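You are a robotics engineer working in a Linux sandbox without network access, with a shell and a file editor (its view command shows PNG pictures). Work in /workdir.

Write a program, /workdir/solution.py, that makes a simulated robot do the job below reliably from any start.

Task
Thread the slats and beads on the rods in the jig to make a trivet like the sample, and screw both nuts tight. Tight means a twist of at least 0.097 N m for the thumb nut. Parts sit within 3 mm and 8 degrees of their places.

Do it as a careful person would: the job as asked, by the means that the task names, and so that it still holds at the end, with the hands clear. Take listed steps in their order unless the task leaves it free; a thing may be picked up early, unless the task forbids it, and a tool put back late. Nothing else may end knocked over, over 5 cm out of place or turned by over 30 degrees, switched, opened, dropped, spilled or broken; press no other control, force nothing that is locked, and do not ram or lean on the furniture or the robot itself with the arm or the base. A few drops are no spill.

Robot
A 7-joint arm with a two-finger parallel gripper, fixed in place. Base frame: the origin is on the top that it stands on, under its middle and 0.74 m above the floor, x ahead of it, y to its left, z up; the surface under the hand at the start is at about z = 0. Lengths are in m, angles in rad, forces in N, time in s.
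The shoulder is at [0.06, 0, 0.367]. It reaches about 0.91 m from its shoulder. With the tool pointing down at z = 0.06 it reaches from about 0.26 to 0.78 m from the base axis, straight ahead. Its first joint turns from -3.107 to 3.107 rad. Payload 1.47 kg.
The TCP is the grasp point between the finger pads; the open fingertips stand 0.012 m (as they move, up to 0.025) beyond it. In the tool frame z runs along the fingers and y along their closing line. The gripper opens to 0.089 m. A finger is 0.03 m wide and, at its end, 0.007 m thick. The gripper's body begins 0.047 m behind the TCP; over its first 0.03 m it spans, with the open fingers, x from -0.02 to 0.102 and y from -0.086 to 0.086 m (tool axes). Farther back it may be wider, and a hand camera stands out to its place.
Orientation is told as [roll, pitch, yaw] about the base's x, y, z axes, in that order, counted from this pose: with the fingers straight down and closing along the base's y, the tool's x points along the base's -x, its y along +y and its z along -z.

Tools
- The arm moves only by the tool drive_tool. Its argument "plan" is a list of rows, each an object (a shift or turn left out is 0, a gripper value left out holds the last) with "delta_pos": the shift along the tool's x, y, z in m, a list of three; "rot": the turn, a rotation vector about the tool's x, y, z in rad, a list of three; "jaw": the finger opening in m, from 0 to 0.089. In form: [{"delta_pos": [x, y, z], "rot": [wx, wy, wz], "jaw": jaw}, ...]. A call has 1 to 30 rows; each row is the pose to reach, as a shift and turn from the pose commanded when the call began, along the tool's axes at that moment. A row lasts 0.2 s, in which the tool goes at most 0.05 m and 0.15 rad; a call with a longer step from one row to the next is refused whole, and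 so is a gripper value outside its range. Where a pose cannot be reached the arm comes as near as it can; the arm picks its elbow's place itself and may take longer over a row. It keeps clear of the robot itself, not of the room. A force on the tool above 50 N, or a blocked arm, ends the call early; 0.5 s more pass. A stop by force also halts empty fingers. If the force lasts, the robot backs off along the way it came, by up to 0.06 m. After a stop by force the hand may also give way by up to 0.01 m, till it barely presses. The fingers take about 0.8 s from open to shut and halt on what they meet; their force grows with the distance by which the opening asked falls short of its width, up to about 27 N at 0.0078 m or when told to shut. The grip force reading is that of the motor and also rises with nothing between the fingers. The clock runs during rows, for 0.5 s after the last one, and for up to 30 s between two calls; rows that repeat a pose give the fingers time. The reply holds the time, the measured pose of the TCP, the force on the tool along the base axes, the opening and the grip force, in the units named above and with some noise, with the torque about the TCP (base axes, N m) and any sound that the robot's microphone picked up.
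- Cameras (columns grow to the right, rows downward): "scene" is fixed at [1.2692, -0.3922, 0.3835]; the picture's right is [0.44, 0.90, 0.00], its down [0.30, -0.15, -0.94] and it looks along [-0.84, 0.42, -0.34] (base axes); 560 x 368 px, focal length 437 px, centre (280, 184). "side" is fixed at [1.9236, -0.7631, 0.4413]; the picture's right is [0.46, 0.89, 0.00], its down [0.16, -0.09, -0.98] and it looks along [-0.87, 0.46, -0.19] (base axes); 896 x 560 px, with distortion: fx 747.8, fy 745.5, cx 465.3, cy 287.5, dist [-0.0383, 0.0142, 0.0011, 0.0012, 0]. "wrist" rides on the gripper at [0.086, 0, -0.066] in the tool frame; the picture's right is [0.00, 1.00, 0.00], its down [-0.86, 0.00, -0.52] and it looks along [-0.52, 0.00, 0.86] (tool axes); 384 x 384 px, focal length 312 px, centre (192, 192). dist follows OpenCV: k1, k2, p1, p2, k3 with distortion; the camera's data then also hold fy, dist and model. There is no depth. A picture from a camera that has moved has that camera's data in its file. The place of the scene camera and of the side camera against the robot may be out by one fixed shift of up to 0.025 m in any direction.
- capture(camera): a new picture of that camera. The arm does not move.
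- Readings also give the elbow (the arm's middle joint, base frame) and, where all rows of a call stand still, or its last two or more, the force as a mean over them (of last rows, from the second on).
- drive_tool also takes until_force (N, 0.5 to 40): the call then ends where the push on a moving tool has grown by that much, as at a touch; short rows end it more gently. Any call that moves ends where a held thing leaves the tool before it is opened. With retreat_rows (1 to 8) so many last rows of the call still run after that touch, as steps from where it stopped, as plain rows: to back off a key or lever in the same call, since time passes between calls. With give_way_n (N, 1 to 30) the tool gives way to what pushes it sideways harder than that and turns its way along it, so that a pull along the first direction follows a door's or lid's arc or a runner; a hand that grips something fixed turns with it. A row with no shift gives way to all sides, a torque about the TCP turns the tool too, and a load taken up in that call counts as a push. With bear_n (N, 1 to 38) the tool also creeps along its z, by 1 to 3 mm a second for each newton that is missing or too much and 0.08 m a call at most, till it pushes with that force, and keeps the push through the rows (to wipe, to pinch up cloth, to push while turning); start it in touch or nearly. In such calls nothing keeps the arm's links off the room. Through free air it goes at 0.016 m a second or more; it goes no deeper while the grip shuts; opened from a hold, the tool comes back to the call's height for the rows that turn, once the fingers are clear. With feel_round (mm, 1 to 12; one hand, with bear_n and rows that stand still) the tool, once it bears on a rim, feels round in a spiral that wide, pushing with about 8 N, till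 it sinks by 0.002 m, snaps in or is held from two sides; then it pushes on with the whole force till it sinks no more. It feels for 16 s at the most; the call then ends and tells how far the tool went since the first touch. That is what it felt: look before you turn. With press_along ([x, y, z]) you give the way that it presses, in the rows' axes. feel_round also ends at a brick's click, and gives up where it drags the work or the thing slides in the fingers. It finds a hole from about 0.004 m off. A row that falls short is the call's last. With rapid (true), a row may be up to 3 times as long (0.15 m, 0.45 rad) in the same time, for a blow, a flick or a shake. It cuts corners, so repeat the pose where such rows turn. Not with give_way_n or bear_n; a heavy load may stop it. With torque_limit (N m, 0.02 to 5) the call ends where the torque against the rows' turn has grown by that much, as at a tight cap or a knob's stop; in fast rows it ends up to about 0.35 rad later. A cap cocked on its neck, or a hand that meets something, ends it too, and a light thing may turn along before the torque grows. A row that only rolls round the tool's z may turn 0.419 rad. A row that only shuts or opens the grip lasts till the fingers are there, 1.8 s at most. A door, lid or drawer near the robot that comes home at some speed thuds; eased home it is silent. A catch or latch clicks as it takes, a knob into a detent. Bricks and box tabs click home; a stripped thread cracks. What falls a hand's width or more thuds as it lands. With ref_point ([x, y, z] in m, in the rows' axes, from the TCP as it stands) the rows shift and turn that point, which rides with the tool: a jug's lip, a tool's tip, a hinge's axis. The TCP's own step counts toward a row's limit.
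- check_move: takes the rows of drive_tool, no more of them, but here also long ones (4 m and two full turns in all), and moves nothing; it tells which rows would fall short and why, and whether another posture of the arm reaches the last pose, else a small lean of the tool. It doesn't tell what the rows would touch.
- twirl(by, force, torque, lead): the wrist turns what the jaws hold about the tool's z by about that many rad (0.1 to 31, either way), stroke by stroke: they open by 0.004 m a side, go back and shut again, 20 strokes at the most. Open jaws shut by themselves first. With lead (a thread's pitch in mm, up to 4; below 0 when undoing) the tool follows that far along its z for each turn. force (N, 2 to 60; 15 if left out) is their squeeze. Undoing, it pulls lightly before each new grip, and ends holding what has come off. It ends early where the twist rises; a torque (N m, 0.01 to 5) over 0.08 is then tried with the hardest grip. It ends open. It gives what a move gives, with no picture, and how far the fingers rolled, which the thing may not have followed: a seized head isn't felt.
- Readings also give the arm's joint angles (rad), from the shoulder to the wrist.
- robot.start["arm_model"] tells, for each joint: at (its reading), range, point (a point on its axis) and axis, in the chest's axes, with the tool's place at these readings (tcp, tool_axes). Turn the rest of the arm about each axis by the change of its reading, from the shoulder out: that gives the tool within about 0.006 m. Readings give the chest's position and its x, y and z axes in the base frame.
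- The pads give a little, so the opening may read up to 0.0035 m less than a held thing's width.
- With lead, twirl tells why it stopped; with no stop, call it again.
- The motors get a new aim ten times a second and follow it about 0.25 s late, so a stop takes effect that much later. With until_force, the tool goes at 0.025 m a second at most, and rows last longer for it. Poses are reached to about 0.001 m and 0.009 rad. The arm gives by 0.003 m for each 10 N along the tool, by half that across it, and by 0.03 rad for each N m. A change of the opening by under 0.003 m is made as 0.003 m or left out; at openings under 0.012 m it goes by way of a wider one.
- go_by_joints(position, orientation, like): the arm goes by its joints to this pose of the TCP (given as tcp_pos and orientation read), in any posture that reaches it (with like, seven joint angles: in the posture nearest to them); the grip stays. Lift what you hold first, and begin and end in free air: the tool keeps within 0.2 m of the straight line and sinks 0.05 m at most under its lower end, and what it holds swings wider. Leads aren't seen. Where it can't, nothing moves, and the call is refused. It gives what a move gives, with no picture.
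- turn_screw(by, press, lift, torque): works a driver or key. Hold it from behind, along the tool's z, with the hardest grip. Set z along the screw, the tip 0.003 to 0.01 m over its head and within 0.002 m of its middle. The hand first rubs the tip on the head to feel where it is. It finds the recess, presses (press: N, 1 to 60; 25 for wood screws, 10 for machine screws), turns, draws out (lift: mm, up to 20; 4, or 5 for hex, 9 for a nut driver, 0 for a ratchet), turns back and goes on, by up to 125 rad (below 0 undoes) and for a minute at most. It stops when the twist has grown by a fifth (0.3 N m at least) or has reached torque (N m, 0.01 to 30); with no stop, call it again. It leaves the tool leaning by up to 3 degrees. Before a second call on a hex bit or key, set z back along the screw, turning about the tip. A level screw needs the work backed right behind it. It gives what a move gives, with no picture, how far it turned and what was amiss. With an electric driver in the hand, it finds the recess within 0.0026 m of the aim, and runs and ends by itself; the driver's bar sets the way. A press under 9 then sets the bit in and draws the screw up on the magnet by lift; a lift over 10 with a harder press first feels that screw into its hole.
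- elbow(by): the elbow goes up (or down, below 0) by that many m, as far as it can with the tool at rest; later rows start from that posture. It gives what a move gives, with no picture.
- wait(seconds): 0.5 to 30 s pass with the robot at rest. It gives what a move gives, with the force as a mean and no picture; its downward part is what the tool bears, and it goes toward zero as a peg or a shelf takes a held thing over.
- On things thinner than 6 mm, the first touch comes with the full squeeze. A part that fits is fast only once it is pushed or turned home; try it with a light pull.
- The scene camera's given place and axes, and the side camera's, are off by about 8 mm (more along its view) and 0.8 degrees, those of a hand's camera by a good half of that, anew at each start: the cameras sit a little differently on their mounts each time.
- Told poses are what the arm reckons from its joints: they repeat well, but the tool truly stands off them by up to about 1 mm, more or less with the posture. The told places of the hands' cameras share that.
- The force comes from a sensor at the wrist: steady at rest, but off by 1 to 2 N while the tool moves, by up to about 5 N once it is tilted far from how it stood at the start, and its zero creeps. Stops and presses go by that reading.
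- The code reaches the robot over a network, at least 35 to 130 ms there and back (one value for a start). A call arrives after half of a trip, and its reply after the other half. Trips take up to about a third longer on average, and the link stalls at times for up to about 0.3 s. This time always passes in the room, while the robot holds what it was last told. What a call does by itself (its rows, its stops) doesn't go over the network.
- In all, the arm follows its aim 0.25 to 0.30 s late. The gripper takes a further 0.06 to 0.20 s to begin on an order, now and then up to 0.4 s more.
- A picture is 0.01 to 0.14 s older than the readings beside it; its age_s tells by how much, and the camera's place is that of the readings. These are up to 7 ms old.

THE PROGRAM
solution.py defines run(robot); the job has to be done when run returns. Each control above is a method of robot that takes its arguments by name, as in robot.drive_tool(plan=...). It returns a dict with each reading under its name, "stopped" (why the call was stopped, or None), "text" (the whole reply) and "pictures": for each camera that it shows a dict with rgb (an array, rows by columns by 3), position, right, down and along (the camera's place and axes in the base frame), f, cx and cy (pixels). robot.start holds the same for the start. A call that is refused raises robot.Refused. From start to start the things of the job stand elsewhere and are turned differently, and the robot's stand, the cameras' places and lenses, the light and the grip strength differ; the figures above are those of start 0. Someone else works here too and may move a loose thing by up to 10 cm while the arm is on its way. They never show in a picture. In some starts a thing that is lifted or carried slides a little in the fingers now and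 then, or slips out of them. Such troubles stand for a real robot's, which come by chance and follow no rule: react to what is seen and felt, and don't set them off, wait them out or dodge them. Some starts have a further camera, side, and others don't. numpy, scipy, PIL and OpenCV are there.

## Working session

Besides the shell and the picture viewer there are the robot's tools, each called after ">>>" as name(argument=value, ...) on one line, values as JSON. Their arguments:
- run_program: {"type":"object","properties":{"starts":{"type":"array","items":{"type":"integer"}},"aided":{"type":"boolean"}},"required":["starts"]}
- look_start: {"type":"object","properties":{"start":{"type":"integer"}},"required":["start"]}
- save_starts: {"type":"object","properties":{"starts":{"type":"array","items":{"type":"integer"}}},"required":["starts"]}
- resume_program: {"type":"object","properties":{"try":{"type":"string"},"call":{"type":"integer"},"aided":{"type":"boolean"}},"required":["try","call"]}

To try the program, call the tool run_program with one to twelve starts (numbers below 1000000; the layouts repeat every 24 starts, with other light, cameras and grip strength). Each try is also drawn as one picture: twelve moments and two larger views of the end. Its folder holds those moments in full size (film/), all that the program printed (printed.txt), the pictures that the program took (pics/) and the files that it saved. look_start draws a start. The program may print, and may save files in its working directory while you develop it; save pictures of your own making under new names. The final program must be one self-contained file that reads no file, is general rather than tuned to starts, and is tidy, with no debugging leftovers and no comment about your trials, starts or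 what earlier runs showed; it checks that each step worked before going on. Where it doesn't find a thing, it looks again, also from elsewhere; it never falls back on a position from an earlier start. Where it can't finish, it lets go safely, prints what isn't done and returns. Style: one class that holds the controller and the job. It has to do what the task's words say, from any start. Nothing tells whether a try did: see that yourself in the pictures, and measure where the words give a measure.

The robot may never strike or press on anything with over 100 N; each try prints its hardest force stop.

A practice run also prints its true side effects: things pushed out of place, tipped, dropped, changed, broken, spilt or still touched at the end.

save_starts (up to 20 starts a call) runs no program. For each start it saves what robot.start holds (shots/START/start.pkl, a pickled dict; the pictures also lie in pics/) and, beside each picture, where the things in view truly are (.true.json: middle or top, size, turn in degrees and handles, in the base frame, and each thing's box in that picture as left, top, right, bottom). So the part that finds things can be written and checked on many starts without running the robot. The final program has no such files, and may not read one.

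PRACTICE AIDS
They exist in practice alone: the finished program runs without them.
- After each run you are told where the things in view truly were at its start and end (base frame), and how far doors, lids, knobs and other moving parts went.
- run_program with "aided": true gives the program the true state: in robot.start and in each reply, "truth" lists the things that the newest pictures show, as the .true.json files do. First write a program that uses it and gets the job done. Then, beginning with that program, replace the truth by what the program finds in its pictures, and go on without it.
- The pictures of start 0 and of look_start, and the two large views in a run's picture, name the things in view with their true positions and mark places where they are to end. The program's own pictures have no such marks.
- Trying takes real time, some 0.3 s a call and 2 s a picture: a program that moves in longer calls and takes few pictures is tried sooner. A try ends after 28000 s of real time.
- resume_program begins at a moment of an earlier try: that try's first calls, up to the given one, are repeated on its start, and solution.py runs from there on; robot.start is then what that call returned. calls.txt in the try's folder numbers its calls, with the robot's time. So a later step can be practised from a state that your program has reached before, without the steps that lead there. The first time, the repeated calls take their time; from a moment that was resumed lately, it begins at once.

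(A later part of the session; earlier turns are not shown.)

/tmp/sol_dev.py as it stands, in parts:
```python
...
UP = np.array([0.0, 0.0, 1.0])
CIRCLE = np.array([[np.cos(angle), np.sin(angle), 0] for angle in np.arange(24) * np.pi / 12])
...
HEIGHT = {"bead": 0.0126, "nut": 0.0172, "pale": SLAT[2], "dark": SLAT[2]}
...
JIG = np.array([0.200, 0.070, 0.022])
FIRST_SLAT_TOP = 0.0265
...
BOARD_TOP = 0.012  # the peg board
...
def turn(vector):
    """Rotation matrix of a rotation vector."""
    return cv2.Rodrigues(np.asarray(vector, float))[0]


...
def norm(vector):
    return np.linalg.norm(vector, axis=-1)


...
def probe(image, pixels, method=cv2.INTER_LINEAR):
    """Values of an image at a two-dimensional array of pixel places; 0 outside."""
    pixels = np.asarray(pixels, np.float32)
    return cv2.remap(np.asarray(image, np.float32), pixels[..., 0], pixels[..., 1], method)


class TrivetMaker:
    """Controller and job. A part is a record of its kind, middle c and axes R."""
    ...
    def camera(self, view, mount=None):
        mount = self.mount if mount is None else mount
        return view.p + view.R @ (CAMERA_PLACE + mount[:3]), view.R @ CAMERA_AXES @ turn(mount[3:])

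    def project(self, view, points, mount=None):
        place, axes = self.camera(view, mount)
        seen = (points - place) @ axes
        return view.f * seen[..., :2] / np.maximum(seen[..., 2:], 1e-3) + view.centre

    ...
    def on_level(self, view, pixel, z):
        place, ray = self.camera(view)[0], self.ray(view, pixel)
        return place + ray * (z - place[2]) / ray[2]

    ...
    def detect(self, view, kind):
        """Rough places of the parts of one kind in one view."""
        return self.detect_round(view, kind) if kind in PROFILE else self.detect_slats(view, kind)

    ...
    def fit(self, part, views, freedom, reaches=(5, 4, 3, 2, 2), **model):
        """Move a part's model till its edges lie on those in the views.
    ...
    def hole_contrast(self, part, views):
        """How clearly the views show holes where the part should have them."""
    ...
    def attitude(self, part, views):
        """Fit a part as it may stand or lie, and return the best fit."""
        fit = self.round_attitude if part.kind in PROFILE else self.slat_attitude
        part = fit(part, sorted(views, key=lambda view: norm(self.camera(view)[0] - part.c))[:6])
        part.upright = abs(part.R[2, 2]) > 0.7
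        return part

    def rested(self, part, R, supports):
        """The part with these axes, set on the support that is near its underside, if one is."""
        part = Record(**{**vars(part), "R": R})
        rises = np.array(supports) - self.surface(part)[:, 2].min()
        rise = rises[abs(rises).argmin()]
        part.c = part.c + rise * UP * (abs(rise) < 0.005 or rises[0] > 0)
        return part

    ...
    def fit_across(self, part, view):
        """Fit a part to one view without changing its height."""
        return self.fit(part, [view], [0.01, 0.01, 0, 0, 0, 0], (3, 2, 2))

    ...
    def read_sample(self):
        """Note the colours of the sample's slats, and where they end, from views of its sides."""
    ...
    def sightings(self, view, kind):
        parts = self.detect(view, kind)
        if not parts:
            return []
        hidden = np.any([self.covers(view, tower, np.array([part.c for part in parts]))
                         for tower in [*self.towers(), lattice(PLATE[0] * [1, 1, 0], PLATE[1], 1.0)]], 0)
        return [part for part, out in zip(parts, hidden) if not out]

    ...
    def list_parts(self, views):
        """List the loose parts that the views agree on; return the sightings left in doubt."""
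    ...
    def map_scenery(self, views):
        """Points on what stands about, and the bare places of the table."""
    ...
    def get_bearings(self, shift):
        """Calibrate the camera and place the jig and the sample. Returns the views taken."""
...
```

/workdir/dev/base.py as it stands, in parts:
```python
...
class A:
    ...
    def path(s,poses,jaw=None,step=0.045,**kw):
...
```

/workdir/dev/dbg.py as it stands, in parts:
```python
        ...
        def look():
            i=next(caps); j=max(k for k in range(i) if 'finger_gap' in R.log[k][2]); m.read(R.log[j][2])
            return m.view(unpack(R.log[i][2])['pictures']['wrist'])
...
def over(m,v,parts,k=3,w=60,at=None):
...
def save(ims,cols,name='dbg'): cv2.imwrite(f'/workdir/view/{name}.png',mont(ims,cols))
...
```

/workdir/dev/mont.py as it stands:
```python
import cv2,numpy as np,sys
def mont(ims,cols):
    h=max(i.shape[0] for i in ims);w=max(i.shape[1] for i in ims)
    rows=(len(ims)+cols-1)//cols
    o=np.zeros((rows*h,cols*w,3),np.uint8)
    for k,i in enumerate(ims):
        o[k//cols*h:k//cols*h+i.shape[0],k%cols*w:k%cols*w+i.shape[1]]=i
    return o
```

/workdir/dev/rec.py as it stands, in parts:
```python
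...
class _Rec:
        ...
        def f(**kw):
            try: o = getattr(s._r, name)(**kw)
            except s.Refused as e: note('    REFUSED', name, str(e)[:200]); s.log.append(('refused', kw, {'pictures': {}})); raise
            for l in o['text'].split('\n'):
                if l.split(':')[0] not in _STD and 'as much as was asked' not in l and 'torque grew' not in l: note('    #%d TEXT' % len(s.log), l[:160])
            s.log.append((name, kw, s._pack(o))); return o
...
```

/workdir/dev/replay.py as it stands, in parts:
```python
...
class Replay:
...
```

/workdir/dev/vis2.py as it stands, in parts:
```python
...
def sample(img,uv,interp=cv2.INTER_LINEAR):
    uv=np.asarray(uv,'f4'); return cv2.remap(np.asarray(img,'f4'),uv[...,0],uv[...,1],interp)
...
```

>>> run_program(starts=[323], aided=true)

```text
start 323: the program ran to its end; ended at 1590 s after 958 calls; force stops 0; side effects: none; picture: runs/037_start323/film.png
truly, at the start (base frame, m): black bead middle [0.424, 0.028, 0.006], turned 37.0 degrees; black bead middle [0.244, -0.234, 0.006], turned -64.0 degrees; pale slat middle [0.528, -0.175, 0.008], turned -36.0 degrees; black bead middle [0.172, -0.164, 0.006], turned -118.0 degrees; black bead middle [0.41, -0.185, 0.006], turned -104.0 degrees; dark slat middle [0.71, -0.186, 0.014], turned -84.0 degrees; black bead middle [0.417, -0.226, 0.006], turned 166.0 degrees; black bead middle [0.648, 0.021, 0.006], turned -21.0 degrees; pale slat middle [0.863, -0.174, 0.013], turned 117.0 degrees; black bead middle [0.139, -0.244, 0.006], turned 144.0 degrees; black bead middle [0.394, -0.123, 0.006], turned -68.0 degrees; dark slat middle [0.861, -0.066, 0.016], turned 3.0 degrees; black bead middle [0.493, 0.063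, 0.006], turned 127.0 degrees; black bead middle [0.331, 0.036, 0.006], turned -129.0 degrees; pale slat middle [0.631, 0.111, 0.008], turned 142.0 degrees; thumb nut middle [0.524, -0.258, 0.009], turned -129.0 degrees
truly, at the end (base frame, m): black bead middle [0.482, -0.072, 0.061], turned 0.0 degrees; black bead middle [0.578, -0.073, 0.116], turned -19.0 degrees; pale slat middle [0.53, -0.073, 0.047], turned 0.0 degrees; black bead middle [0.482, -0.072, 0.143], turned -68.0 degrees; black bead middle [0.578, -0.073, 0.061], turned -86.0 degrees; dark slat middle [0.53, -0.072, 0.075], turned 0.0 degrees; black bead middle [0.578, -0.072, 0.088], turned -144.0 degrees; black bead middle [0.578, -0.073, 0.033], turned 5.0 degrees; pale slat middle [0.53, -0.073, 0.157], turned 180.0 degrees; black bead middle [0.578, -0.073, 0.143], turned -147.0 degrees; black bead middle [0.482, -0.072, 0.033], turned -54.0 degrees; dark slat middle [0.53, -0.073, 0.13], turned 0.0 degrees; black bead middle [0.482, -0.072, 0.088], turned 107.0 degrees; black bead middle [0.482, -0.072, 0.116], turned -150.0 degrees; pale slat middle [0.531, -0.072, 0.102], turned 180.0 degrees; thumb nut middle [0.482, -0.072, 0.173], turned -158.0 degrees
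A bead part has slipped out of the fingers.
A bead part did not get to its place on the stack.
A pale part has slipped out of the fingers.
A pale part did not get to its place on the stack.
A pale part could not be taken from where it was seen.
A nut is tight, with a twist of 0.170 N m.
A nut is tight, with a twist of 0.190 N m.
The trivet is built and both nuts are tight.
```

```bash
cd /workdir; python3 - <<'EOF'
import glob
calls=[l.split() for l in open('runs/036_start323/calls.txt') if l[0].isdigit()]
caps=[int(c[0]) for c in calls if c[3]=='capture']
pics=sorted(int(f.split('/')[-1].split('_')[0]) for f in glob.glob('runs/036_start323/pics/*_wrist.png'))
print(len(caps),len(pics),pics[:3],caps[:3])
d=dict(zip(pics[-len(caps):],caps))
print({k:d[k] for k in (931,933,936,950,954,991,998,1029,1109)})
a=d[931]
print(' | '.join(' '.join([c[0],c[1],c[3][:5]]) for c in calls[a-8:a+26]))
EOF
cat > solution.py <<'EOF'
import numpy as np
def run(robot):
    print({k: robot.start[k] for k in ('tcp_pos', 'orientation', 'finger_gap') if k in robot.start})
    for cam in ('wrist', 'scene'):
        r = robot.capture(camera=cam)
        print(cam, [t for t in r.get('truth', []) if 'nut' in t['name']])
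    print(robot.wait(seconds=0.5)['text'][:200])
EOF
```

```text
336 337 [0, 6, 11] [5, 9, 13]
{931: 869, 933: 871, 936: 873, 950: 887, 954: 891, 991: 927, 998: 934, 1029: 964, 1109: 1043}
862 1337.3 drive | 863 1338.5 drive | 864 1340.4 drive | 865 1342.1 go_by | 866 1343.4 drive | 867 1345.4 drive | 868 1346.6 drive | 869 1346.7 captu | 870 1347.9 drive | 871 1347.9 captu | 872 1349.2 drive | 873 1349.2 captu | 874 1350.7 drive | 875 1352.3 drive | 876 1354.1 drive | 877 1355.5 drive | 878 1360.7 drive | 879 1362.1 drive | 880 1363.3 drive | 881 1366.3 drive | 882 1368.6 drive | 883 1369.9 go_by | 884 1371.3 drive | 885 1373.3 drive | 886 1374.5 drive | 887 1374.6 captu | 888 1375.9 drive | 889 1376.0 captu | 890 1377.0 drive | 891 1377.1 captu | 892 1379.3 drive | 893 1382.0 go_by | 894 1385.2 drive | 895 1386.8 drive
```

>>> resume_program(try="036_start323", call=873, aided=true)

```text
start 323: the program ran to its end; ended at 1350 s after 3 calls; force stops 0; side effects: none; picture: runs/038_start323/film.png
truly, at the start (base frame, m): black bead middle [0.424, 0.028, 0.006], turned 37.0 degrees; black bead middle [0.244, -0.234, 0.006], turned -64.0 degrees; pale slat middle [0.528, -0.175, 0.008], turned -36.0 degrees; black bead middle [0.172, -0.164, 0.006], turned -118.0 degrees; black bead middle [0.41, -0.185, 0.006], turned -104.0 degrees; dark slat middle [0.71, -0.186, 0.014], turned -84.0 degrees; black bead middle [0.417, -0.226, 0.006], turned 166.0 degrees; black bead middle [0.648, 0.021, 0.006], turned -21.0 degrees; pale slat middle [0.863, -0.174, 0.013], turned 117.0 degrees; black bead middle [0.139, -0.244, 0.006], turned 144.0 degrees; black bead middle [0.394, -0.123, 0.006], turned -68.0 degrees; dark slat middle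 [0.861, -0.066, 0.016], turned 3.0 degrees; black bead middle [0.493, 0.063, 0.006], turned 127.0 degrees; black bead middle [0.331, 0.036, 0.006], turned -129.0 degrees; pale slat middle [0.631, 0.111, 0.008], turned 142.0 degrees; thumb nut middle [0.524, -0.258, 0.009], turned -129.0 degrees
truly, at the end (base frame, m): black bead middle [0.578, -0.072, 0.033], turned 12.0 degrees; black bead middle [0.577, -0.072, 0.116], turned -13.0 degrees; pale slat middle [0.53, -0.072, 0.047], turned 0.0 degrees; black bead middle [0.482, -0.072, 0.143], turned -68.0 degrees; black bead middle [0.482, -0.072, 0.061], turned -93.0 degrees; dark slat middle [0.529, -0.072, 0.075], turned 0.0 degrees; black bead middle [0.577, -0.072, 0.088], turned -165.0 degrees; black bead middle [0.482, -0.072, 0.033], turned -12.0 degrees; pale slat middle [0.53, -0.073, 0.157], turned 180.0 degrees; black bead middle [0.577, -0.073, 0.143], turned -149.0 degrees; black bead middle [0.482, -0.073, 0.088], turned -21.0 degrees; dark slat middle [0.53, -0.072, 0.13], turned 0.0 degrees; black bead middle [0.578, -0.073, 0.061], turned 65.0 degrees; black bead middle [0.482, -0.072, 0.116], turned -136.0 degrees; pale slat middle [0.53, -0.072, 0.102], turned 180.0 degrees; thumb nut middle [0.482, -0.072, 0.173], turned -174.0 degrees
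{'tcp_pos': [0.2065, -0.0157, 0.0915], 'orientation': [0.005, -0.351, 3.035], 'finger_gap': 0.0292}
wrist [{'name': 'thumb nut', 'centre': [0.482, -0.072, 0.173], 'size': [0.015, 0.015, 0.017], 'yaw': -174.0, 'tilt': 0, 'foot_top_z': [0.165, 0.182]}]
scene [{'name': 'thumb nut', 'centre': [0.482, -0.072, 0.173], 'size': [0.015, 0.015, 0.017], 'yaw': -174.0, 'tilt': 0, 'foot_top_z': [0.165, 0.182]}]
clock: 1350.4
tcp_pos: [0.2067, -0.0158, 0.0916]
orientation: [0.003, -0.351, 3.033]
ft_force: [0.9, -0.1, 0.7]
mean force: [0.93, -0.04, 0.76]
ft_torque: [0.0, 0.06, -0.01]
finger_gap: 0.0292
grip_fo
```

>>> resume_program(try="036_start323", call=880, aided=true)

```text
start 323: the program ran to its end; ended at 1367 s after 3 calls; force stops 0; side effects: tv nut1 is still touched; picture: runs/039_start323/film.png
truly, at the start (base frame, m): black bead middle [0.424, 0.028, 0.006], turned 37.0 degrees; black bead middle [0.244, -0.234, 0.006], turned -64.0 degrees; pale slat middle [0.528, -0.175, 0.008], turned -36.0 degrees; black bead middle [0.172, -0.164, 0.006], turned -118.0 degrees; black bead middle [0.41, -0.185, 0.006], turned -104.0 degrees; dark slat middle [0.71, -0.186, 0.014], turned -84.0 degrees; black bead middle [0.417, -0.226, 0.006], turned 166.0 degrees; black bead middle [0.648, 0.021, 0.006], turned -21.0 degrees; pale slat middle [0.863, -0.174, 0.013], turned 117.0 degrees; black bead middle [0.139, -0.244, 0.006], turned 144.0 degrees; black bead middle [0.394, -0.123, 0.006], turned -68.0 degrees; dark slat middle [0.861, -0.066, 0.016], turned 3.0 degrees; black bead middle [0.493, 0.063, 0.006], turned 127.0 degrees; black bead middle [0.331, 0.036, 0.006], turned -129.0 degrees; pale slat middle [0.631, 0.111, 0.008],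 turned 142.0 degrees; thumb nut middle [0.524, -0.258, 0.009], turned -129.0 degrees
truly, at the end (base frame, m): pale slat middle [0.53, -0.072, 0.047], turned 0.0 degrees; dark slat middle [0.529, -0.072, 0.075], turned 0.0 degrees; pale slat middle [0.53, -0.073, 0.157], turned 180.0 degrees; dark slat middle [0.53, -0.072, 0.13], turned 0.0 degrees; pale slat middle [0.53, -0.072, 0.102], turned 180.0 degrees; thumb nut middle [0.482, -0.072, 0.173], turned -174.0 degrees; thumb nut middle [0.441, 0.041, 0.009], turned 154.0 degrees; rod frame middle [0.53, -0.072, 0.094], turned 0.0 degrees; sample trivet middle [0.369, 0.174, 0.106], turned 2.0 degrees; peg board middle [0.276, -0.102, 0.009], turned 6.0 degrees; wood oil bottle middle [0.6, 0.308, 0.055], turned -90.0 degrees; slat rest middle [0.771, -0.101, 0.005], turned -15.0 degrees; beeswax tin middle [0.7, 0.298, 0.015], turned 0.0 degrees
{'tcp_pos': [0.441, 0.0401, 0.0338], 'orientation': [0.005, -0.349, -3.033], 'finger_gap': 0.0143}
wrist [{'name': 'thumb nut', 'centre': [0.482, -0.072, 0.173], 'size': [0.015, 0.015, 0.017], 'yaw': -174.0, 'tilt': 0, 'foot_top_z': [0.165, 0.182]}, {'name': 'thumb nut', 'centre': [0.441, 0.041, 0.009], 'size': [0.015, 0.015, 0.017], 'yaw': 154.0, 'tilt': 0, 'foot_top_z': [0.0, 0.017]}]
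scene [{'name': 'thumb nut', 'centre': [0.482, -0.072, 0.173], 'size': [0.015, 0.015, 0.017], 'yaw': -174.0, 'tilt': 0, 'foot_top_z': [0.165, 0.182]}, {'name': 'thumb nut', 'centre': [0.441, 0.041, 0.009], 'size': [0.015, 0.015, 0.017], 'yaw': 154.0, 'tilt': 0, 'foot_top_z': [0.0, 0.017]}]
clock: 1367.2
tcp_pos: [0.441, 0.0401, 0.0338]
orientation: [0.005, -0.349, -3.033]
ft_force: [1.1, 0.3, 1.2]
mean force: [1.0, 0.24, 1.15]
ft_torque: [-0.05, 0.08, 0.0]
finger_gap: 0.0143
grip_force:
```

```bash
cd /workdir; head -3 runs/036_start323/calls.txt; cat > solution.py <<'EOF'
import numpy as np
from scipy.spatial.transform import Rotation
def run(robot):
    def nut(tag):
        r = robot.capture(camera='wrist'); s = robot.capture(camera='scene')
        w = robot.wait(seconds=0.5)
        print(tag, w['tcp_pos'], w['finger_gap'], w['ft_force'], [(t['centre'], t['tilt']) for t in r.get('truth', []) + s.get('truth', []) if 'nut' in t['name'] and t['centre'][2] < 0.1][:1])
        return w
    w = nut('held')
    R = Rotation.from_euler('xyz', w['orientation']).as_matrix() @ np.diag([-1., 1, -1])
    robot.drive_tool(plan=[{'jaw': w['finger_gap'] + 0.0045}] * 2); nut('open')
    d = np.array([0, 0, -0.02]) + R.T @ [0, 0, 0.002]
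    for k in range(2):
        robot.drive_tool(plan=[{'delta_pos': (d * t / 2).tolist()} for t in (0.2, 0.4, 0.6, 0.8, 1, 1)]); nut('back')
    robot.drive_tool(plan=[{'delta_pos': (R.T @ [0, 0, 0.04]).tolist()}] * 2); nut('up')
EOF
```

```text
1 1.2 s drive_tool
2 2.6 s drive_tool
3 6.1 s go_by_joints
```

>>> resume_program(try="036_start323", call=880, aided=true)

```text
start 323: the program ran to its end; ended at 1378 s after 19 calls; force stops 0; side effects: none; picture: runs/040_start323/film.png
truly, at the start (base frame, m): black bead middle [0.424, 0.028, 0.006], turned 37.0 degrees; black bead middle [0.244, -0.234, 0.006], turned -64.0 degrees; pale slat middle [0.528, -0.175, 0.008], turned -36.0 degrees; black bead middle [0.172, -0.164, 0.006], turned -118.0 degrees; black bead middle [0.41, -0.185, 0.006], turned -104.0 degrees; dark slat middle [0.71, -0.186, 0.014], turned -84.0 degrees; black bead middle [0.417, -0.226, 0.006], turned 166.0 degrees; black bead middle [0.648, 0.021, 0.006], turned -21.0 degrees; pale slat middle [0.863, -0.174, 0.013], turned 117.0 degrees; black bead middle [0.139, -0.244, 0.006], turned 144.0 degrees; black bead middle [0.394, -0.123, 0.006], turned -68.0 degrees; dark slat middle [0.861, -0.066, 0.016], turned 3.0 degrees; black bead middle [0.493, 0.063, 0.006], turned 127.0 degrees; black bead middle [0.331, 0.036, 0.006], turned -129.0 degrees; pale slat middle [0.631, 0.111, 0.008], turned 142.0 degrees; thumb nut middle [0.524, -0.258, 0.009], turned -129.0 degrees
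truly, at the end (base frame, m): pale slat middle [0.53, -0.072, 0.047], turned 0.0 degrees; dark slat middle [0.529, -0.072, 0.075], turned 0.0 degrees; pale slat middle [0.53, -0.073, 0.157], turned 180.0 degrees; dark slat middle [0.53, -0.072, 0.13], turned 0.0 degrees; pale slat middle [0.53, -0.072, 0.102], turned 180.0 degrees; thumb nut middle [0.482, -0.072, 0.173], turned -174.0 degrees; thumb nut middle [0.441, 0.041, 0.009], turned 154.0 degrees; rod frame middle [0.53, -0.072, 0.094], turned 0.0 degrees; sample trivet middle [0.369, 0.174, 0.106], turned 2.0 degrees; peg board middle [0.276, -0.102, 0.009], turned 6.0 degrees; wood oil bottle middle [0.6, 0.308, 0.055], turned -90.0 degrees; slat rest middle [0.771, -0.101, 0.005], turned -15.0 degrees; beeswax tin middle [0.7, 0.298, 0.015], turned 0.0 degrees
held [0.441, 0.0401, 0.0338] 0.0143 [1.1, 0.3, 1.2] [([0.441, 0.041, 0.009], 0)]
open [0.441, 0.0401, 0.0338] 0.0184 [1.0, 0.1, 1.1] [([0.441, 0.041, 0.009], 0)]
back [0.4434, 0.0404, 0.044] 0.0184 [1.0, -0.1, 0.9] [([0.441, 0.041, 0.009], 0)]
back [0.4474, 0.0407, 0.0547] 0.0184 [1.1, 0.2, 0.9] [([0.441, 0.041, 0.009], 0)]
up [0.4474, 0.0402, 0.0944] 0.0184 [0.9, 0.3, 1.2] [([0.441, 0.041, 0.009], 0)]
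```

```bash
cd /workdir; ls runs/040_start323/pics | grep wrist.png | tail -8; python3 - <<'EOF'
import sys,glob,cv2,json,numpy as np
sys.path.insert(0,'dev')
from mont import mont
fs=sorted(glob.glob('runs/040_start323/pics/*_wrist.png'),key=lambda f:int(f.split('/')[-1].split('_')[0]))
fs=[fs[-5],fs[-1]]+['runs/036_start323/pics/%d_wrist.png'%n for n in (931,933,936,950,952,954)]
ims=[]
for f in fs:
    im=cv2.imread(f); cv2.putText(im,f[5:8]+f[-14:-10],(5,20),0,0.6,(0,255,255),2); ims.append(im)
cv2.imwrite('/tmp/n323.png',mont(ims,4))
EOF
```

```text
948_wrist.png
952_wrist.png
956_wrist.png
960_wrist.png
964_wrist.png
```

View /tmp/n323.png

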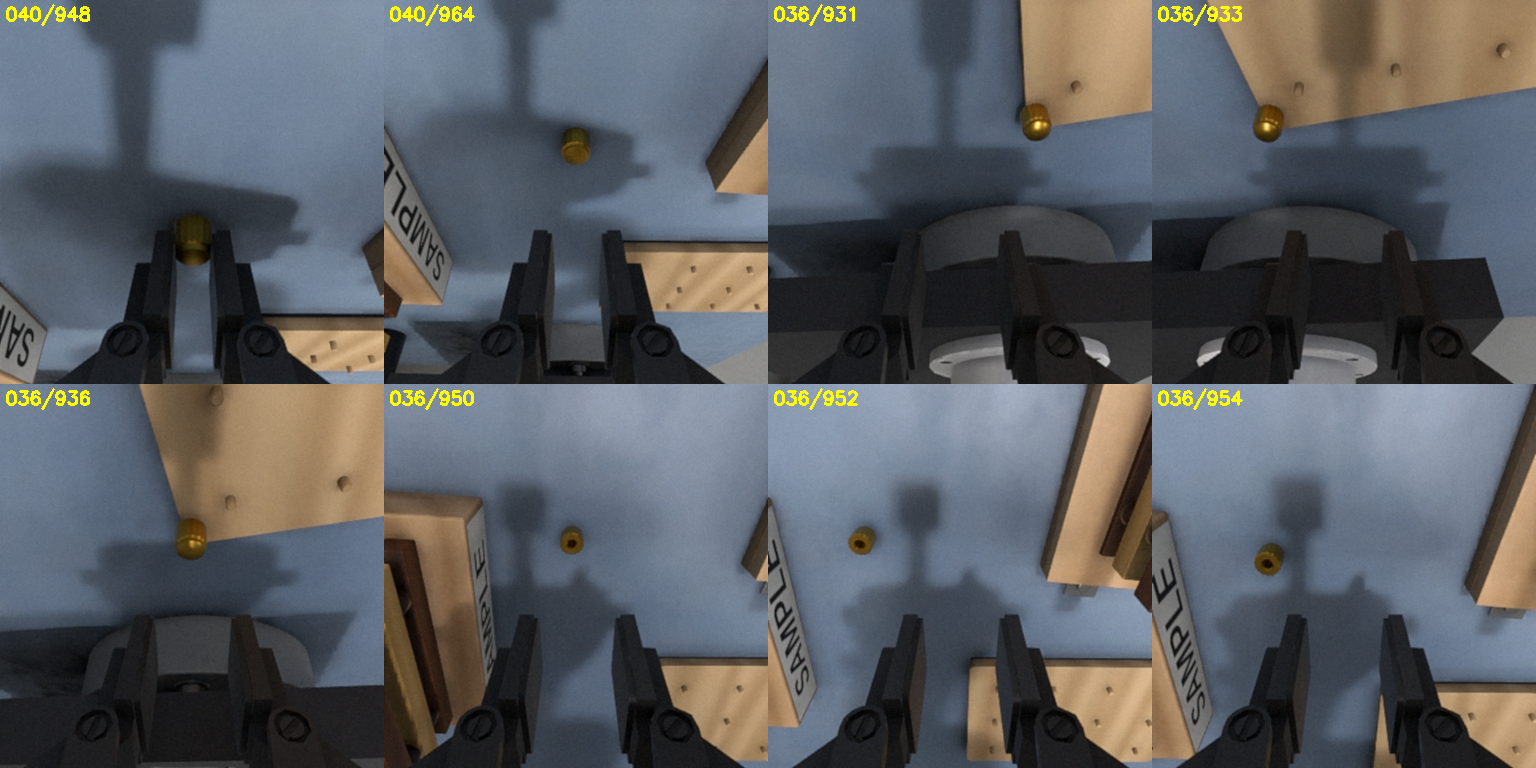

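```bash
cd /workdir/dev; cat > picrun.py <<'EOF'
from dbg import *
import json,glob
class Pics:
    """maker calibrated from the pictures of a plain try"""
    def __init__(s,run):
        s.dir='/workdir/runs/%s/pics/'%run
        s.ns=sorted(int(f.split('/')[-1].split('_')[0]) for f in glob.glob(s.dir+'*_wrist.png'))[1:]
        m=s.m=TrivetMaker(Replay('037_start323')); f='/tmp/pstate_%s.pkl'%run
        if os.path.exists(f): vars(m).update(pickle.load(open(f,'rb')))
        else:
            it=iter(s.ns)
            m.look=lambda: s.view(next(it)); m.travel=m.go=lambda *a,**k: True; m.align=lambda v: None
            views=m.get_bearings(0); m.map_scenery(views); m.view_of=lambda *a: [m.look()]; m.read_sample()
            del m.look,m.travel,m.go,m.align,m.view_of
            pickle.dump({k:v for k,v in vars(m).items() if k!='robot'},open(f,'wb'))
    def view(s,n,gap=0.0888):
        pic=json.load(open(s.dir+'%03d_wrist.json'%n)); pic={k:np.array(v) for k,v in pic.items()}
        pic['rgb']=cv2.imread(s.dir+'%03d_wrist.png'%n)[...,::-1].copy(); s.m.gap=gap
        v=s.m.view(pic); v.rgb=pic['rgb']; v.i=n; return v
    def between(s,a,b): return [s.view(n) for n in s.ns if a<=n<=b]
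EOF
cat > t_n1.py <<'EOF'
from picrun import *
P=Pics('036_start323'); m=P.m
m.deck=FIRST_SLAT_TOP+5*0.0276; m.stack=[m.deck+0.0172,m.deck]; m.wanted={'bead':0,'nut':1,'pale':0,'dark':0}
print(m.jig.c,m.sample.c,[n for n in P.ns if 1029<n<1400])
vs=[P.view(n,0.029) for n in (1383,1385,1387)]
c=m.on_level(vs[2],np.array([192,205]),0.008)
nut=m.attitude(m.fit(Record(kind='nut',c=c,R=np.eye(3)),vs,[.01,.01,.01,0,0,0]),vs); print(nut.c*1000,nut.R[:,2],nut.match,(nut.c-m.sample.c)@m.sample.R*1000)
ims=[]
for v in P.between(1030,1104):
    px=m.project(v,nut.c)
    if probe(v.clear,px[None,None])[0,0]>0:
        d=[p for p in m.detect(v,'nut') if norm(p.c-nut.c)<0.03]; sg=[p for p in m.sightings(v,'nut') if norm(p.c-nut.c)<0.03]
        print(v.i,px,len(d),len(sg),m.fit_across(nut,v).match)
        ims.append(over(m,v,[nut],k=3,w=40))
save(ims,6)
EOF
python3 t_n1.py
```

```text
[ 0.53 -0.07  0.  ] [0.37 0.17 0.  ] [1034, 1038, 1042, 1044, 1046, 1048, 1050, 1052, 1054, 1056, 1059, 1063, 1067, 1069, 1071, 1073, 1075, 1077, 1079, 1082, 1087, 1091, 1095, 1099, 1105, 1107, 1109, 1115, 1119, 1123, 1125, 1127, 1129, 1131, 1133, 1135, 1137, 1140, 1145, 1149, 1151, 1153, 1155, 1157, 1159, 1161, 1164, 1168, 1172, 1176, 1180, 1186, 1188, 1190, 1197, 1201, 1205, 1207, 1209, 1211, 1213, 1215, 1217, 1219, 1222, 1226, 1230, 1232, 1234, 1236, 1238, 1240, 1242, 1245, 1249, 1253, 1257, 1261, 1268, 1270, 1276, 1280, 1284, 1286, 1288, 1290, 1292, 1294, 1296, 1298, 1301, 1305, 1309, 1311, 1313, 1315, 1317, 1319, 1321, 1324, 1328, 1332, 1336, 1341, 1348, 1350, 1356, 1360, 1364, 1366, 1368, 1370, 1372, 1374, 1376, 1378, 1383, 1385, 1387, 1392, 1394, 1396]
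[477.59 145.48   7.5 ] [ 0.89 -0.46  0.  ] 0.8701610230275701 [105.93 -30.72   7.5 ]
1044 [234.32 158.05] 0 0 0.5264914762916262
1046 [140.52 202.38] 0 0 0.48171430034145757
1056 [ 83.31 357.97] 0 0 0.3038844106603975
1069 [234.45 131.24] 0 0 0.4694186263272855
1071 [150.8  174.93] 0 0 0.18162152930438402
1073 [104.29 344.7 ] 0 0 0.36940538196427214
1087 [271.86 215.98] 0 0 0.2844265817299855
1091 [159.   227.15] 0 0 0.4158537665153067
```

View /workdir/view/dbg.png

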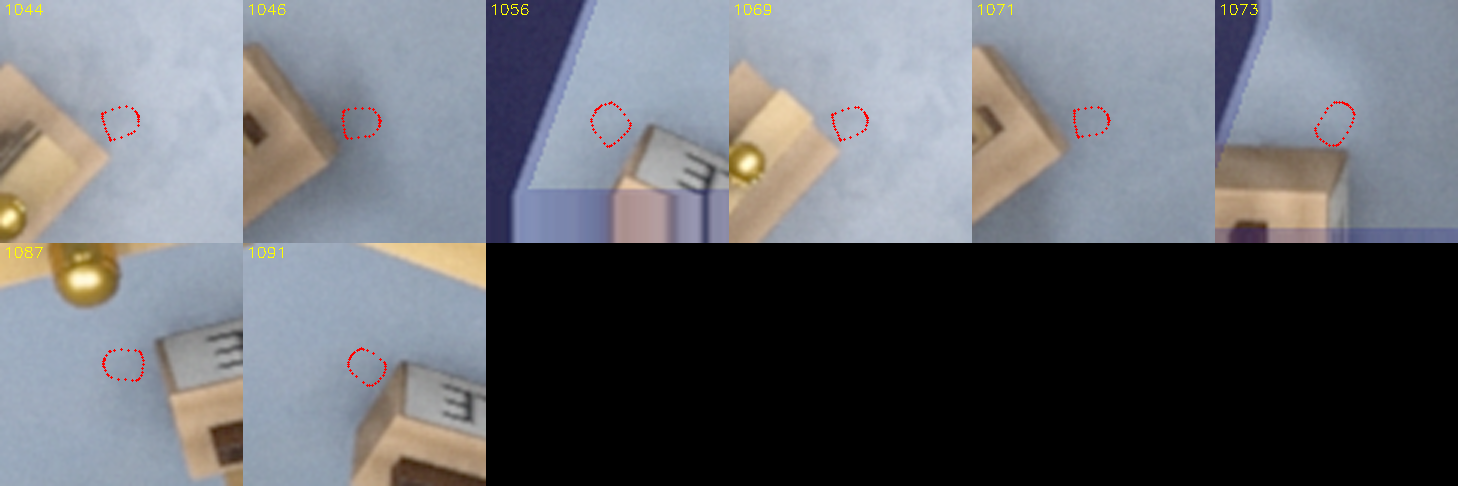

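```bash
cd /workdir/dev; cat > t_n2.py <<'EOF'
from picrun import *
P=Pics('036_start323'); m=P.m
ims=[]
for n in (1087,1091,1095,1099,1249,1261,1324,1332):
    v=P.view(n); im=v.rgb[...,::-1].copy(); cv2.putText(im,str(n),(5,20),0,0.6,(0,255,255),2); ims.append(im)
save(ims,4)
EOF
python3 t_n2.py
```

```text
(no output)
```

View /workdir/view/dbg.png

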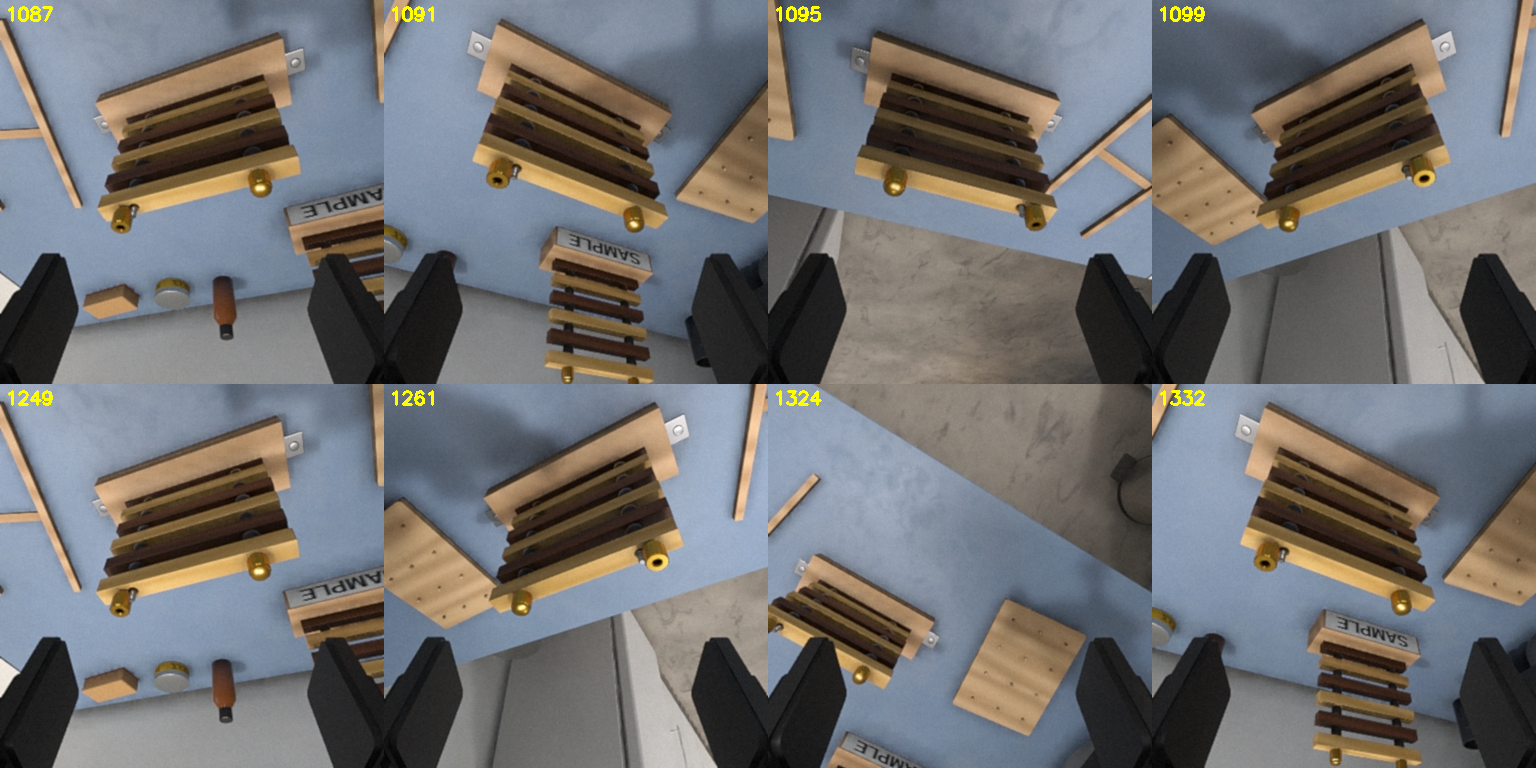

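```bash
cd /workdir/dev; cat > t_n3.py <<'EOF'
from picrun import *
def darkness(m,part,views):
    cs,ws=[0],[1e-6]
    for view in views:
        middle=np.array([0,0,-HEIGHT['nut']/2]); eye=(m.camera(view)[0]-part.c)@part.R-middle
        px=m.project(view,(middle+np.array([0.0013*CIRCLE,0.0052*CIRCLE]))@part.R.T+part.c)
        if -eye[2]>0.35*norm(eye) and probe(view.clear,px).min()>0.99:
            inside,around=np.log(probe(view.root,px))
            cs.append(2*np.median((np.median(around,0)-inside).mean(-1))); ws.append(-eye[2]/norm(eye)**3)
    return np.average(cs,weights=ws)
def test(m,tag,vs,c):
    nut=m.fit(Record(kind='nut',c=c,R=np.eye(3)),vs,[.01,.01,.01,0,0,0],(12,9,6,4,3,2))
    sup=(0,BOARD_TOP,JIG[2],m.deck)
    up,down=(m.fit(m.rested(nut,turn([a,0,0]),sup),vs,[.01,.01,0,0,0,0]) for a in (0,np.pi))
    ly=max((m.fit(m.rested(nut,turn(y*UP)@turn([0,np.pi/2,0]),sup),vs,[0,.01,.01,.3,0,0],(4,2,2)) for y in np.arange(12)*np.pi/6),key=lambda f:f.match)
    hue=[np.median(probe(v.hue,m.project(v,nut.c+0.004*CIRCLE)[None]))-m.wood_hue for v in vs]
    print(tag,(nut.c*1000).round(),'up %.2f down %.2f (dark %.2f abs %.2f) lying %.2f (dark %.2f)'%(up.match,down.match,darkness(m,down,vs),m.hole_contrast(down,vs),ly.match,darkness(m,ly,vs)),'hue',np.round(hue,2))
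if __name__=='__main__':
    P=Pics('036_start323'); m=P.m
    m.deck=FIRST_SLAT_TOP+5*0.0276; m.stack=[m.deck+0.0172,m.deck]; m.wanted={'bead':0,'nut':1,'pale':0,'dark':0}
    for tag,ns,px,z in (('up',(931,933,936),(192,155),0.02),('inv',(950,952,954),(118,175),0.008),('inv',(986,989,991),(190,222),0.008),('inv',(996,998),(196,205),0.008),('lying',(1383,1385,1387),(192,205),0.008),('lying',(1392,1394,1396),(192,205),0.008),('up',(1437,1439,1441),(192,202),0.008),('invdeck',(1087,1091,1095,1099),(272,173),m.deck+0.008)):
        vs=[P.view(n,0.029 if 'deck' not in tag else 0.0888) for n in ns]
        test(m,tag,vs,m.on_level(vs[-1],np.array(px),z))
    vs=P.between(955,985); test(m,'inv far',[v for v in vs if probe(v.clear,m.project(v,np.array([0.44,0.066,0.008]))[None,None])[0,0]],m.on_level(P.view(998),np.array([196,205]),0.008))
    for r in ('036_start31%d'%k for k in range(2,10)):
        P=Pics(r); m=P.m; vs=[P.view(n) for n in P.ns[:17]]
        m.wanted={'bead':0,'nut':2,'pale':0,'dark':0}; m.list_parts(vs)
        for p in m.loose:
            test(m,r[-3:]+' far',sorted(p.views,key=lambda v:norm(m.camera(v)[0]-p.c))[:6],p.c)
            close=[P.view(n,0.029) for n in P.ns[17:] if norm(np.array(json.load(open(P.dir+'%03d_wrist.json'%n))['position'])-p.c)<0.19]
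            close=[v for v in close if any(norm(d.c-p.c)<0.015 for d in m.detect(v,'nut'))][-3:]
            if close: test(m,r[-3:]+' close',close,p.c)
EOF
time python3 t_n3.py
```

```text
up [207. -15.  21.] up 0.91 down 0.44 (dark -0.15 abs 0.25) lying 0.56 (dark 0.10) hue [0.18 0.19 0.19]
inv [439.  83.  12.] up 0.80 down 0.91 (dark 1.35 abs 1.39) lying 0.69 (dark 0.00) hue [0.18 0.18 0.18]
inv [440.  84.   9.] up 0.69 down 0.78 (dark 1.70 abs 1.74) lying 0.62 (dark 0.00) hue [0.17 0.18 0.18]
inv [440.  83.  12.] up 0.72 down 0.88 (dark 1.63 abs 1.64) lying 0.63 (dark 0.00) hue [0.19 0.19]
lying [475. 147.   9.] up 0.60 down 0.65 (dark 0.10 abs 0.18) lying 0.87 (dark 0.00) hue [0.19 0.18 0.19]
lying [477. 146.  11.] up 0.66 down 0.65 (dark 0.18 abs 0.26) lying 0.84 (dark 0.00) hue [0.18 0.18 0.18]
up [ 496. -239.    9.] up 0.90 down 0.58 (dark -0.71 abs 0.72) lying 0.58 (dark 0.07) hue [0.19 0.18 0.19]
invdeck [585. -73. 175.] up 0.50 down 0.53 (dark 1.54 abs 1.58) lying 0.54 (dark 0.16) hue [0.17 0.17 0.17 0.19]
inv far [440.  82.  11.] up 0.70 down 0.80 (dark 0.65 abs 0.75) lying 0.70 (dark 0.00) hue [0.15 0.17 0.18 0.13 0.14]
312 far [636. -41.   9.] up 0.91 down 0.54 (dark -0.63 abs 0.71) lying 0.62 (dark 0.00) hue [0.19 0.19 0.18 0.16 0.16 0.19]
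312 close [636. -41.   9.] up 0.94 down 0.48 (dark -0.67 abs 0.67) lying 0.55 (dark 0.02) hue [0.19 0.19 0.19]
312 far [638. 241.   9.] up 0.90 down 0.50 (dark -0.08 abs 0.54) lying 0.69 (dark 0.53) hue [0.16 0.16 0.17 0.16 0.17 0.16]
312 close [638. 241.   9.] up 0.91 down 0.53 (dark -0.42 abs 0.49) lying 0.59 (dark 0.07) hue [0.19 0.2  0.2 ]
313 far [ 507. -168.    9.] up 0.94 down 0.52 (dark -0.75 abs 0.77) lying 0.61 (dark 0.38) hue [0.19 0.2  0.19 0.16 0.16 0.18]
313 close [ 507. -168.    9.] up 0.88 down 0.51 (dark -0.76 abs 0.86) lying 0.57 (dark -0.02) hue [0.18 0.18 0.19]
313 far [491. -31.  20.] up 0.46 down 0.42 (dark 0.29 abs 0.42) lying 0.54 (dark 0.00) hue [0.06 0.12 0.08 0.02 0.17 0.04]
313 close [493. -27.   9.] up 0.84 down 0.71 (dark -0.77 abs 0.80) lying 0.73 (dark 0.05) hue [0.19 0.2 ]
314 far [415.  68.   8.] up 0.94 down 0.68 (dark -0.56 abs 0.61) lying 0.74 (dark 0.30) hue [0.17 0.17 0.19 0.18 0.14 0.15]
314 close [415.  67.   9.] up 0.92 down 0.63 (dark -0.54 abs 0.59) lying 0.58 (dark 0.13) hue [0.19 0.2  0.19]
314 far [ 286. -204.   21.] up 0.92 down 0.67 (dark -0.35 abs 0.60) lying 0.74 (dark 0.30) hue [0.17 0.16 0.15 0.16 0.2  0.16]
314 close [ 286. -205.   21.] up 0.85 down 0.52 (dark -0.51 abs 0.53) lying 0.56 (dark 0.19) hue [0.2  0.19 0.2 ]
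315 far [ 378. -120.    9.] up 0.94 down 0.61 (dark -0.67 abs 0.74) lying 0.65 (dark 0.21) hue [0.2  0.19 0.19 0.19 0.21 0.19]
315 close [ 378. -120.    9.] up 0.94 down 0.55 (dark -0.64 abs 0.64) lying 0.60 (dark 0.04) hue [0.19 0.19 0.19]
315 far [565.  27.   9.] up 0.80 down 0.42 (dark -0.18 abs 0.76) lying 0.60 (dark 0.29) hue [0.19 0.18 0.18 0.16 0.18 0.16]
315 close [564.  26.   9.] up 0.84 down 0.52 (dark -0.35 abs 0.42) lying 0.68 (dark -0.05) hue [0.19 0.21]
315 far [ 723. -226.   14.] up 0.52 down 0.53 (dark -0.01 abs 0.01) lying 0.77 (dark 0.00) hue [0.07 0.08]
316 far [ 260. -112.   21.] up 0.94 down 0.73 (dark -0.49 abs 0.56) lying 0.75 (dark 0.00) hue [0.19 0.18 0.18 0.17 0.16 0.17]
316 close [ 260. -113.   21.] up 0.91 down 0.50 (dark -0.44 abs 0.45) lying 0.55 (dark 0.18) hue [0.19 0.19 0.19]
316 far [ 481. -266.    9.] up 0.93 down 0.52 (dark -0.39 abs 0.60) lying 0.67 (dark 0.30) hue [0.18 0.18 0.16 0.18 0.17 0.18]
316 close [ 481. -266.    8.] up 0.91 down 0.45 (dark -0.70 abs 0.71) lying 0.59 (dark 0.07) hue [0.2  0.19 0.19]
316 far [ 602. -155.   18.] up 0.56 down 0.39 (dark 0.00 abs 0.06) lying 0.62 (dark 0.00) hue [0.08 0.07]
317 far [374.   5.   9.] up 0.97 down 0.65 (dark -0.53 abs 0.58) lying 0.70 (dark 0.28) hue [0.19 0.2  0.18 0.2  0.19 0.18]
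317 close [374.   5.   9.] up 0.93 down 0.51 (dark -0.48 abs 0.49) lying 0.58 (dark 0.06) hue [0.2 0.2 0.2]
317 far [394.  66.   9.] up 0.94 down 0.70 (dark -0.56 abs 0.61) lying 0.69 (dark 0.30) hue [0.18 0.2  0.18 0.19 0.17 0.17]
317 close [393.  66.   8.] up 0.91 down 0.67 (dark -0.68 abs 0.70) lying 0.62 (dark 0.03) hue [0.19 0.2  0.2 ]
318 far [ 293. -541.    9.] up 0.88 down 0.61 (dark -0.31 abs 0.61) lying 0.73 (dark 0.40) hue [0.17 0.12 0.14 0.12 0.15 0.11]
318 close [ 294. -541.    9.] up 0.91 down 0.61 (dark -0.80 abs 0.81) lying 0.59 (dark 0.11) hue [0.19 0.19 0.2 ]
318 far [ 403. -333.    9.] up 0.83 down 0.62 (dark -0.61 abs 0.65) lying 0.66 (dark 0.40) hue [0.17 0.18 0.13 0.15 0.17 0.13]
318 close [ 403. -333.    9.] up 0.89 down 0.62 (dark -0.79 abs 0.80) lying 0.59 (dark 0.10) hue [0.18 0.19 0.2 ]
319 far [456. 153.   9.] up 0.92 down 0.59 (dark -0.74 abs 0.79) lying 0.64 (dark 0.35) hue [0.2  0.19 0.19 0.17 0.15 0.15]
319 close [456. 153.   9.] up 0.91 down 0.51 (dark -0.67 abs 0.68) lying 0.61 (dark 0.07) hue [0.2 0.2 0.2]
319 far [ 207. -214.    9.] up 0.95 down 0.79 (dark -0.54 abs 0.63) lying 0.80 (dark 0.00) hue [0.18 0.19 0.17 0.19 0.15]
319 close [ 207. -214.    8.] up 0.91 down 0.49 (dark -0.41 abs 0.63) lying 0.61 (dark 0.02) hue [0.21 0.19 0.22]
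319 far [630.  38.  19.] up 0.57 down 0.48 (dark 0.00 abs 0.03) lying 0.61 (dark 0.00) hue [0.07 0.07]
real	1m7.615s
user	1m15.829s
sys	0m0.428s
```

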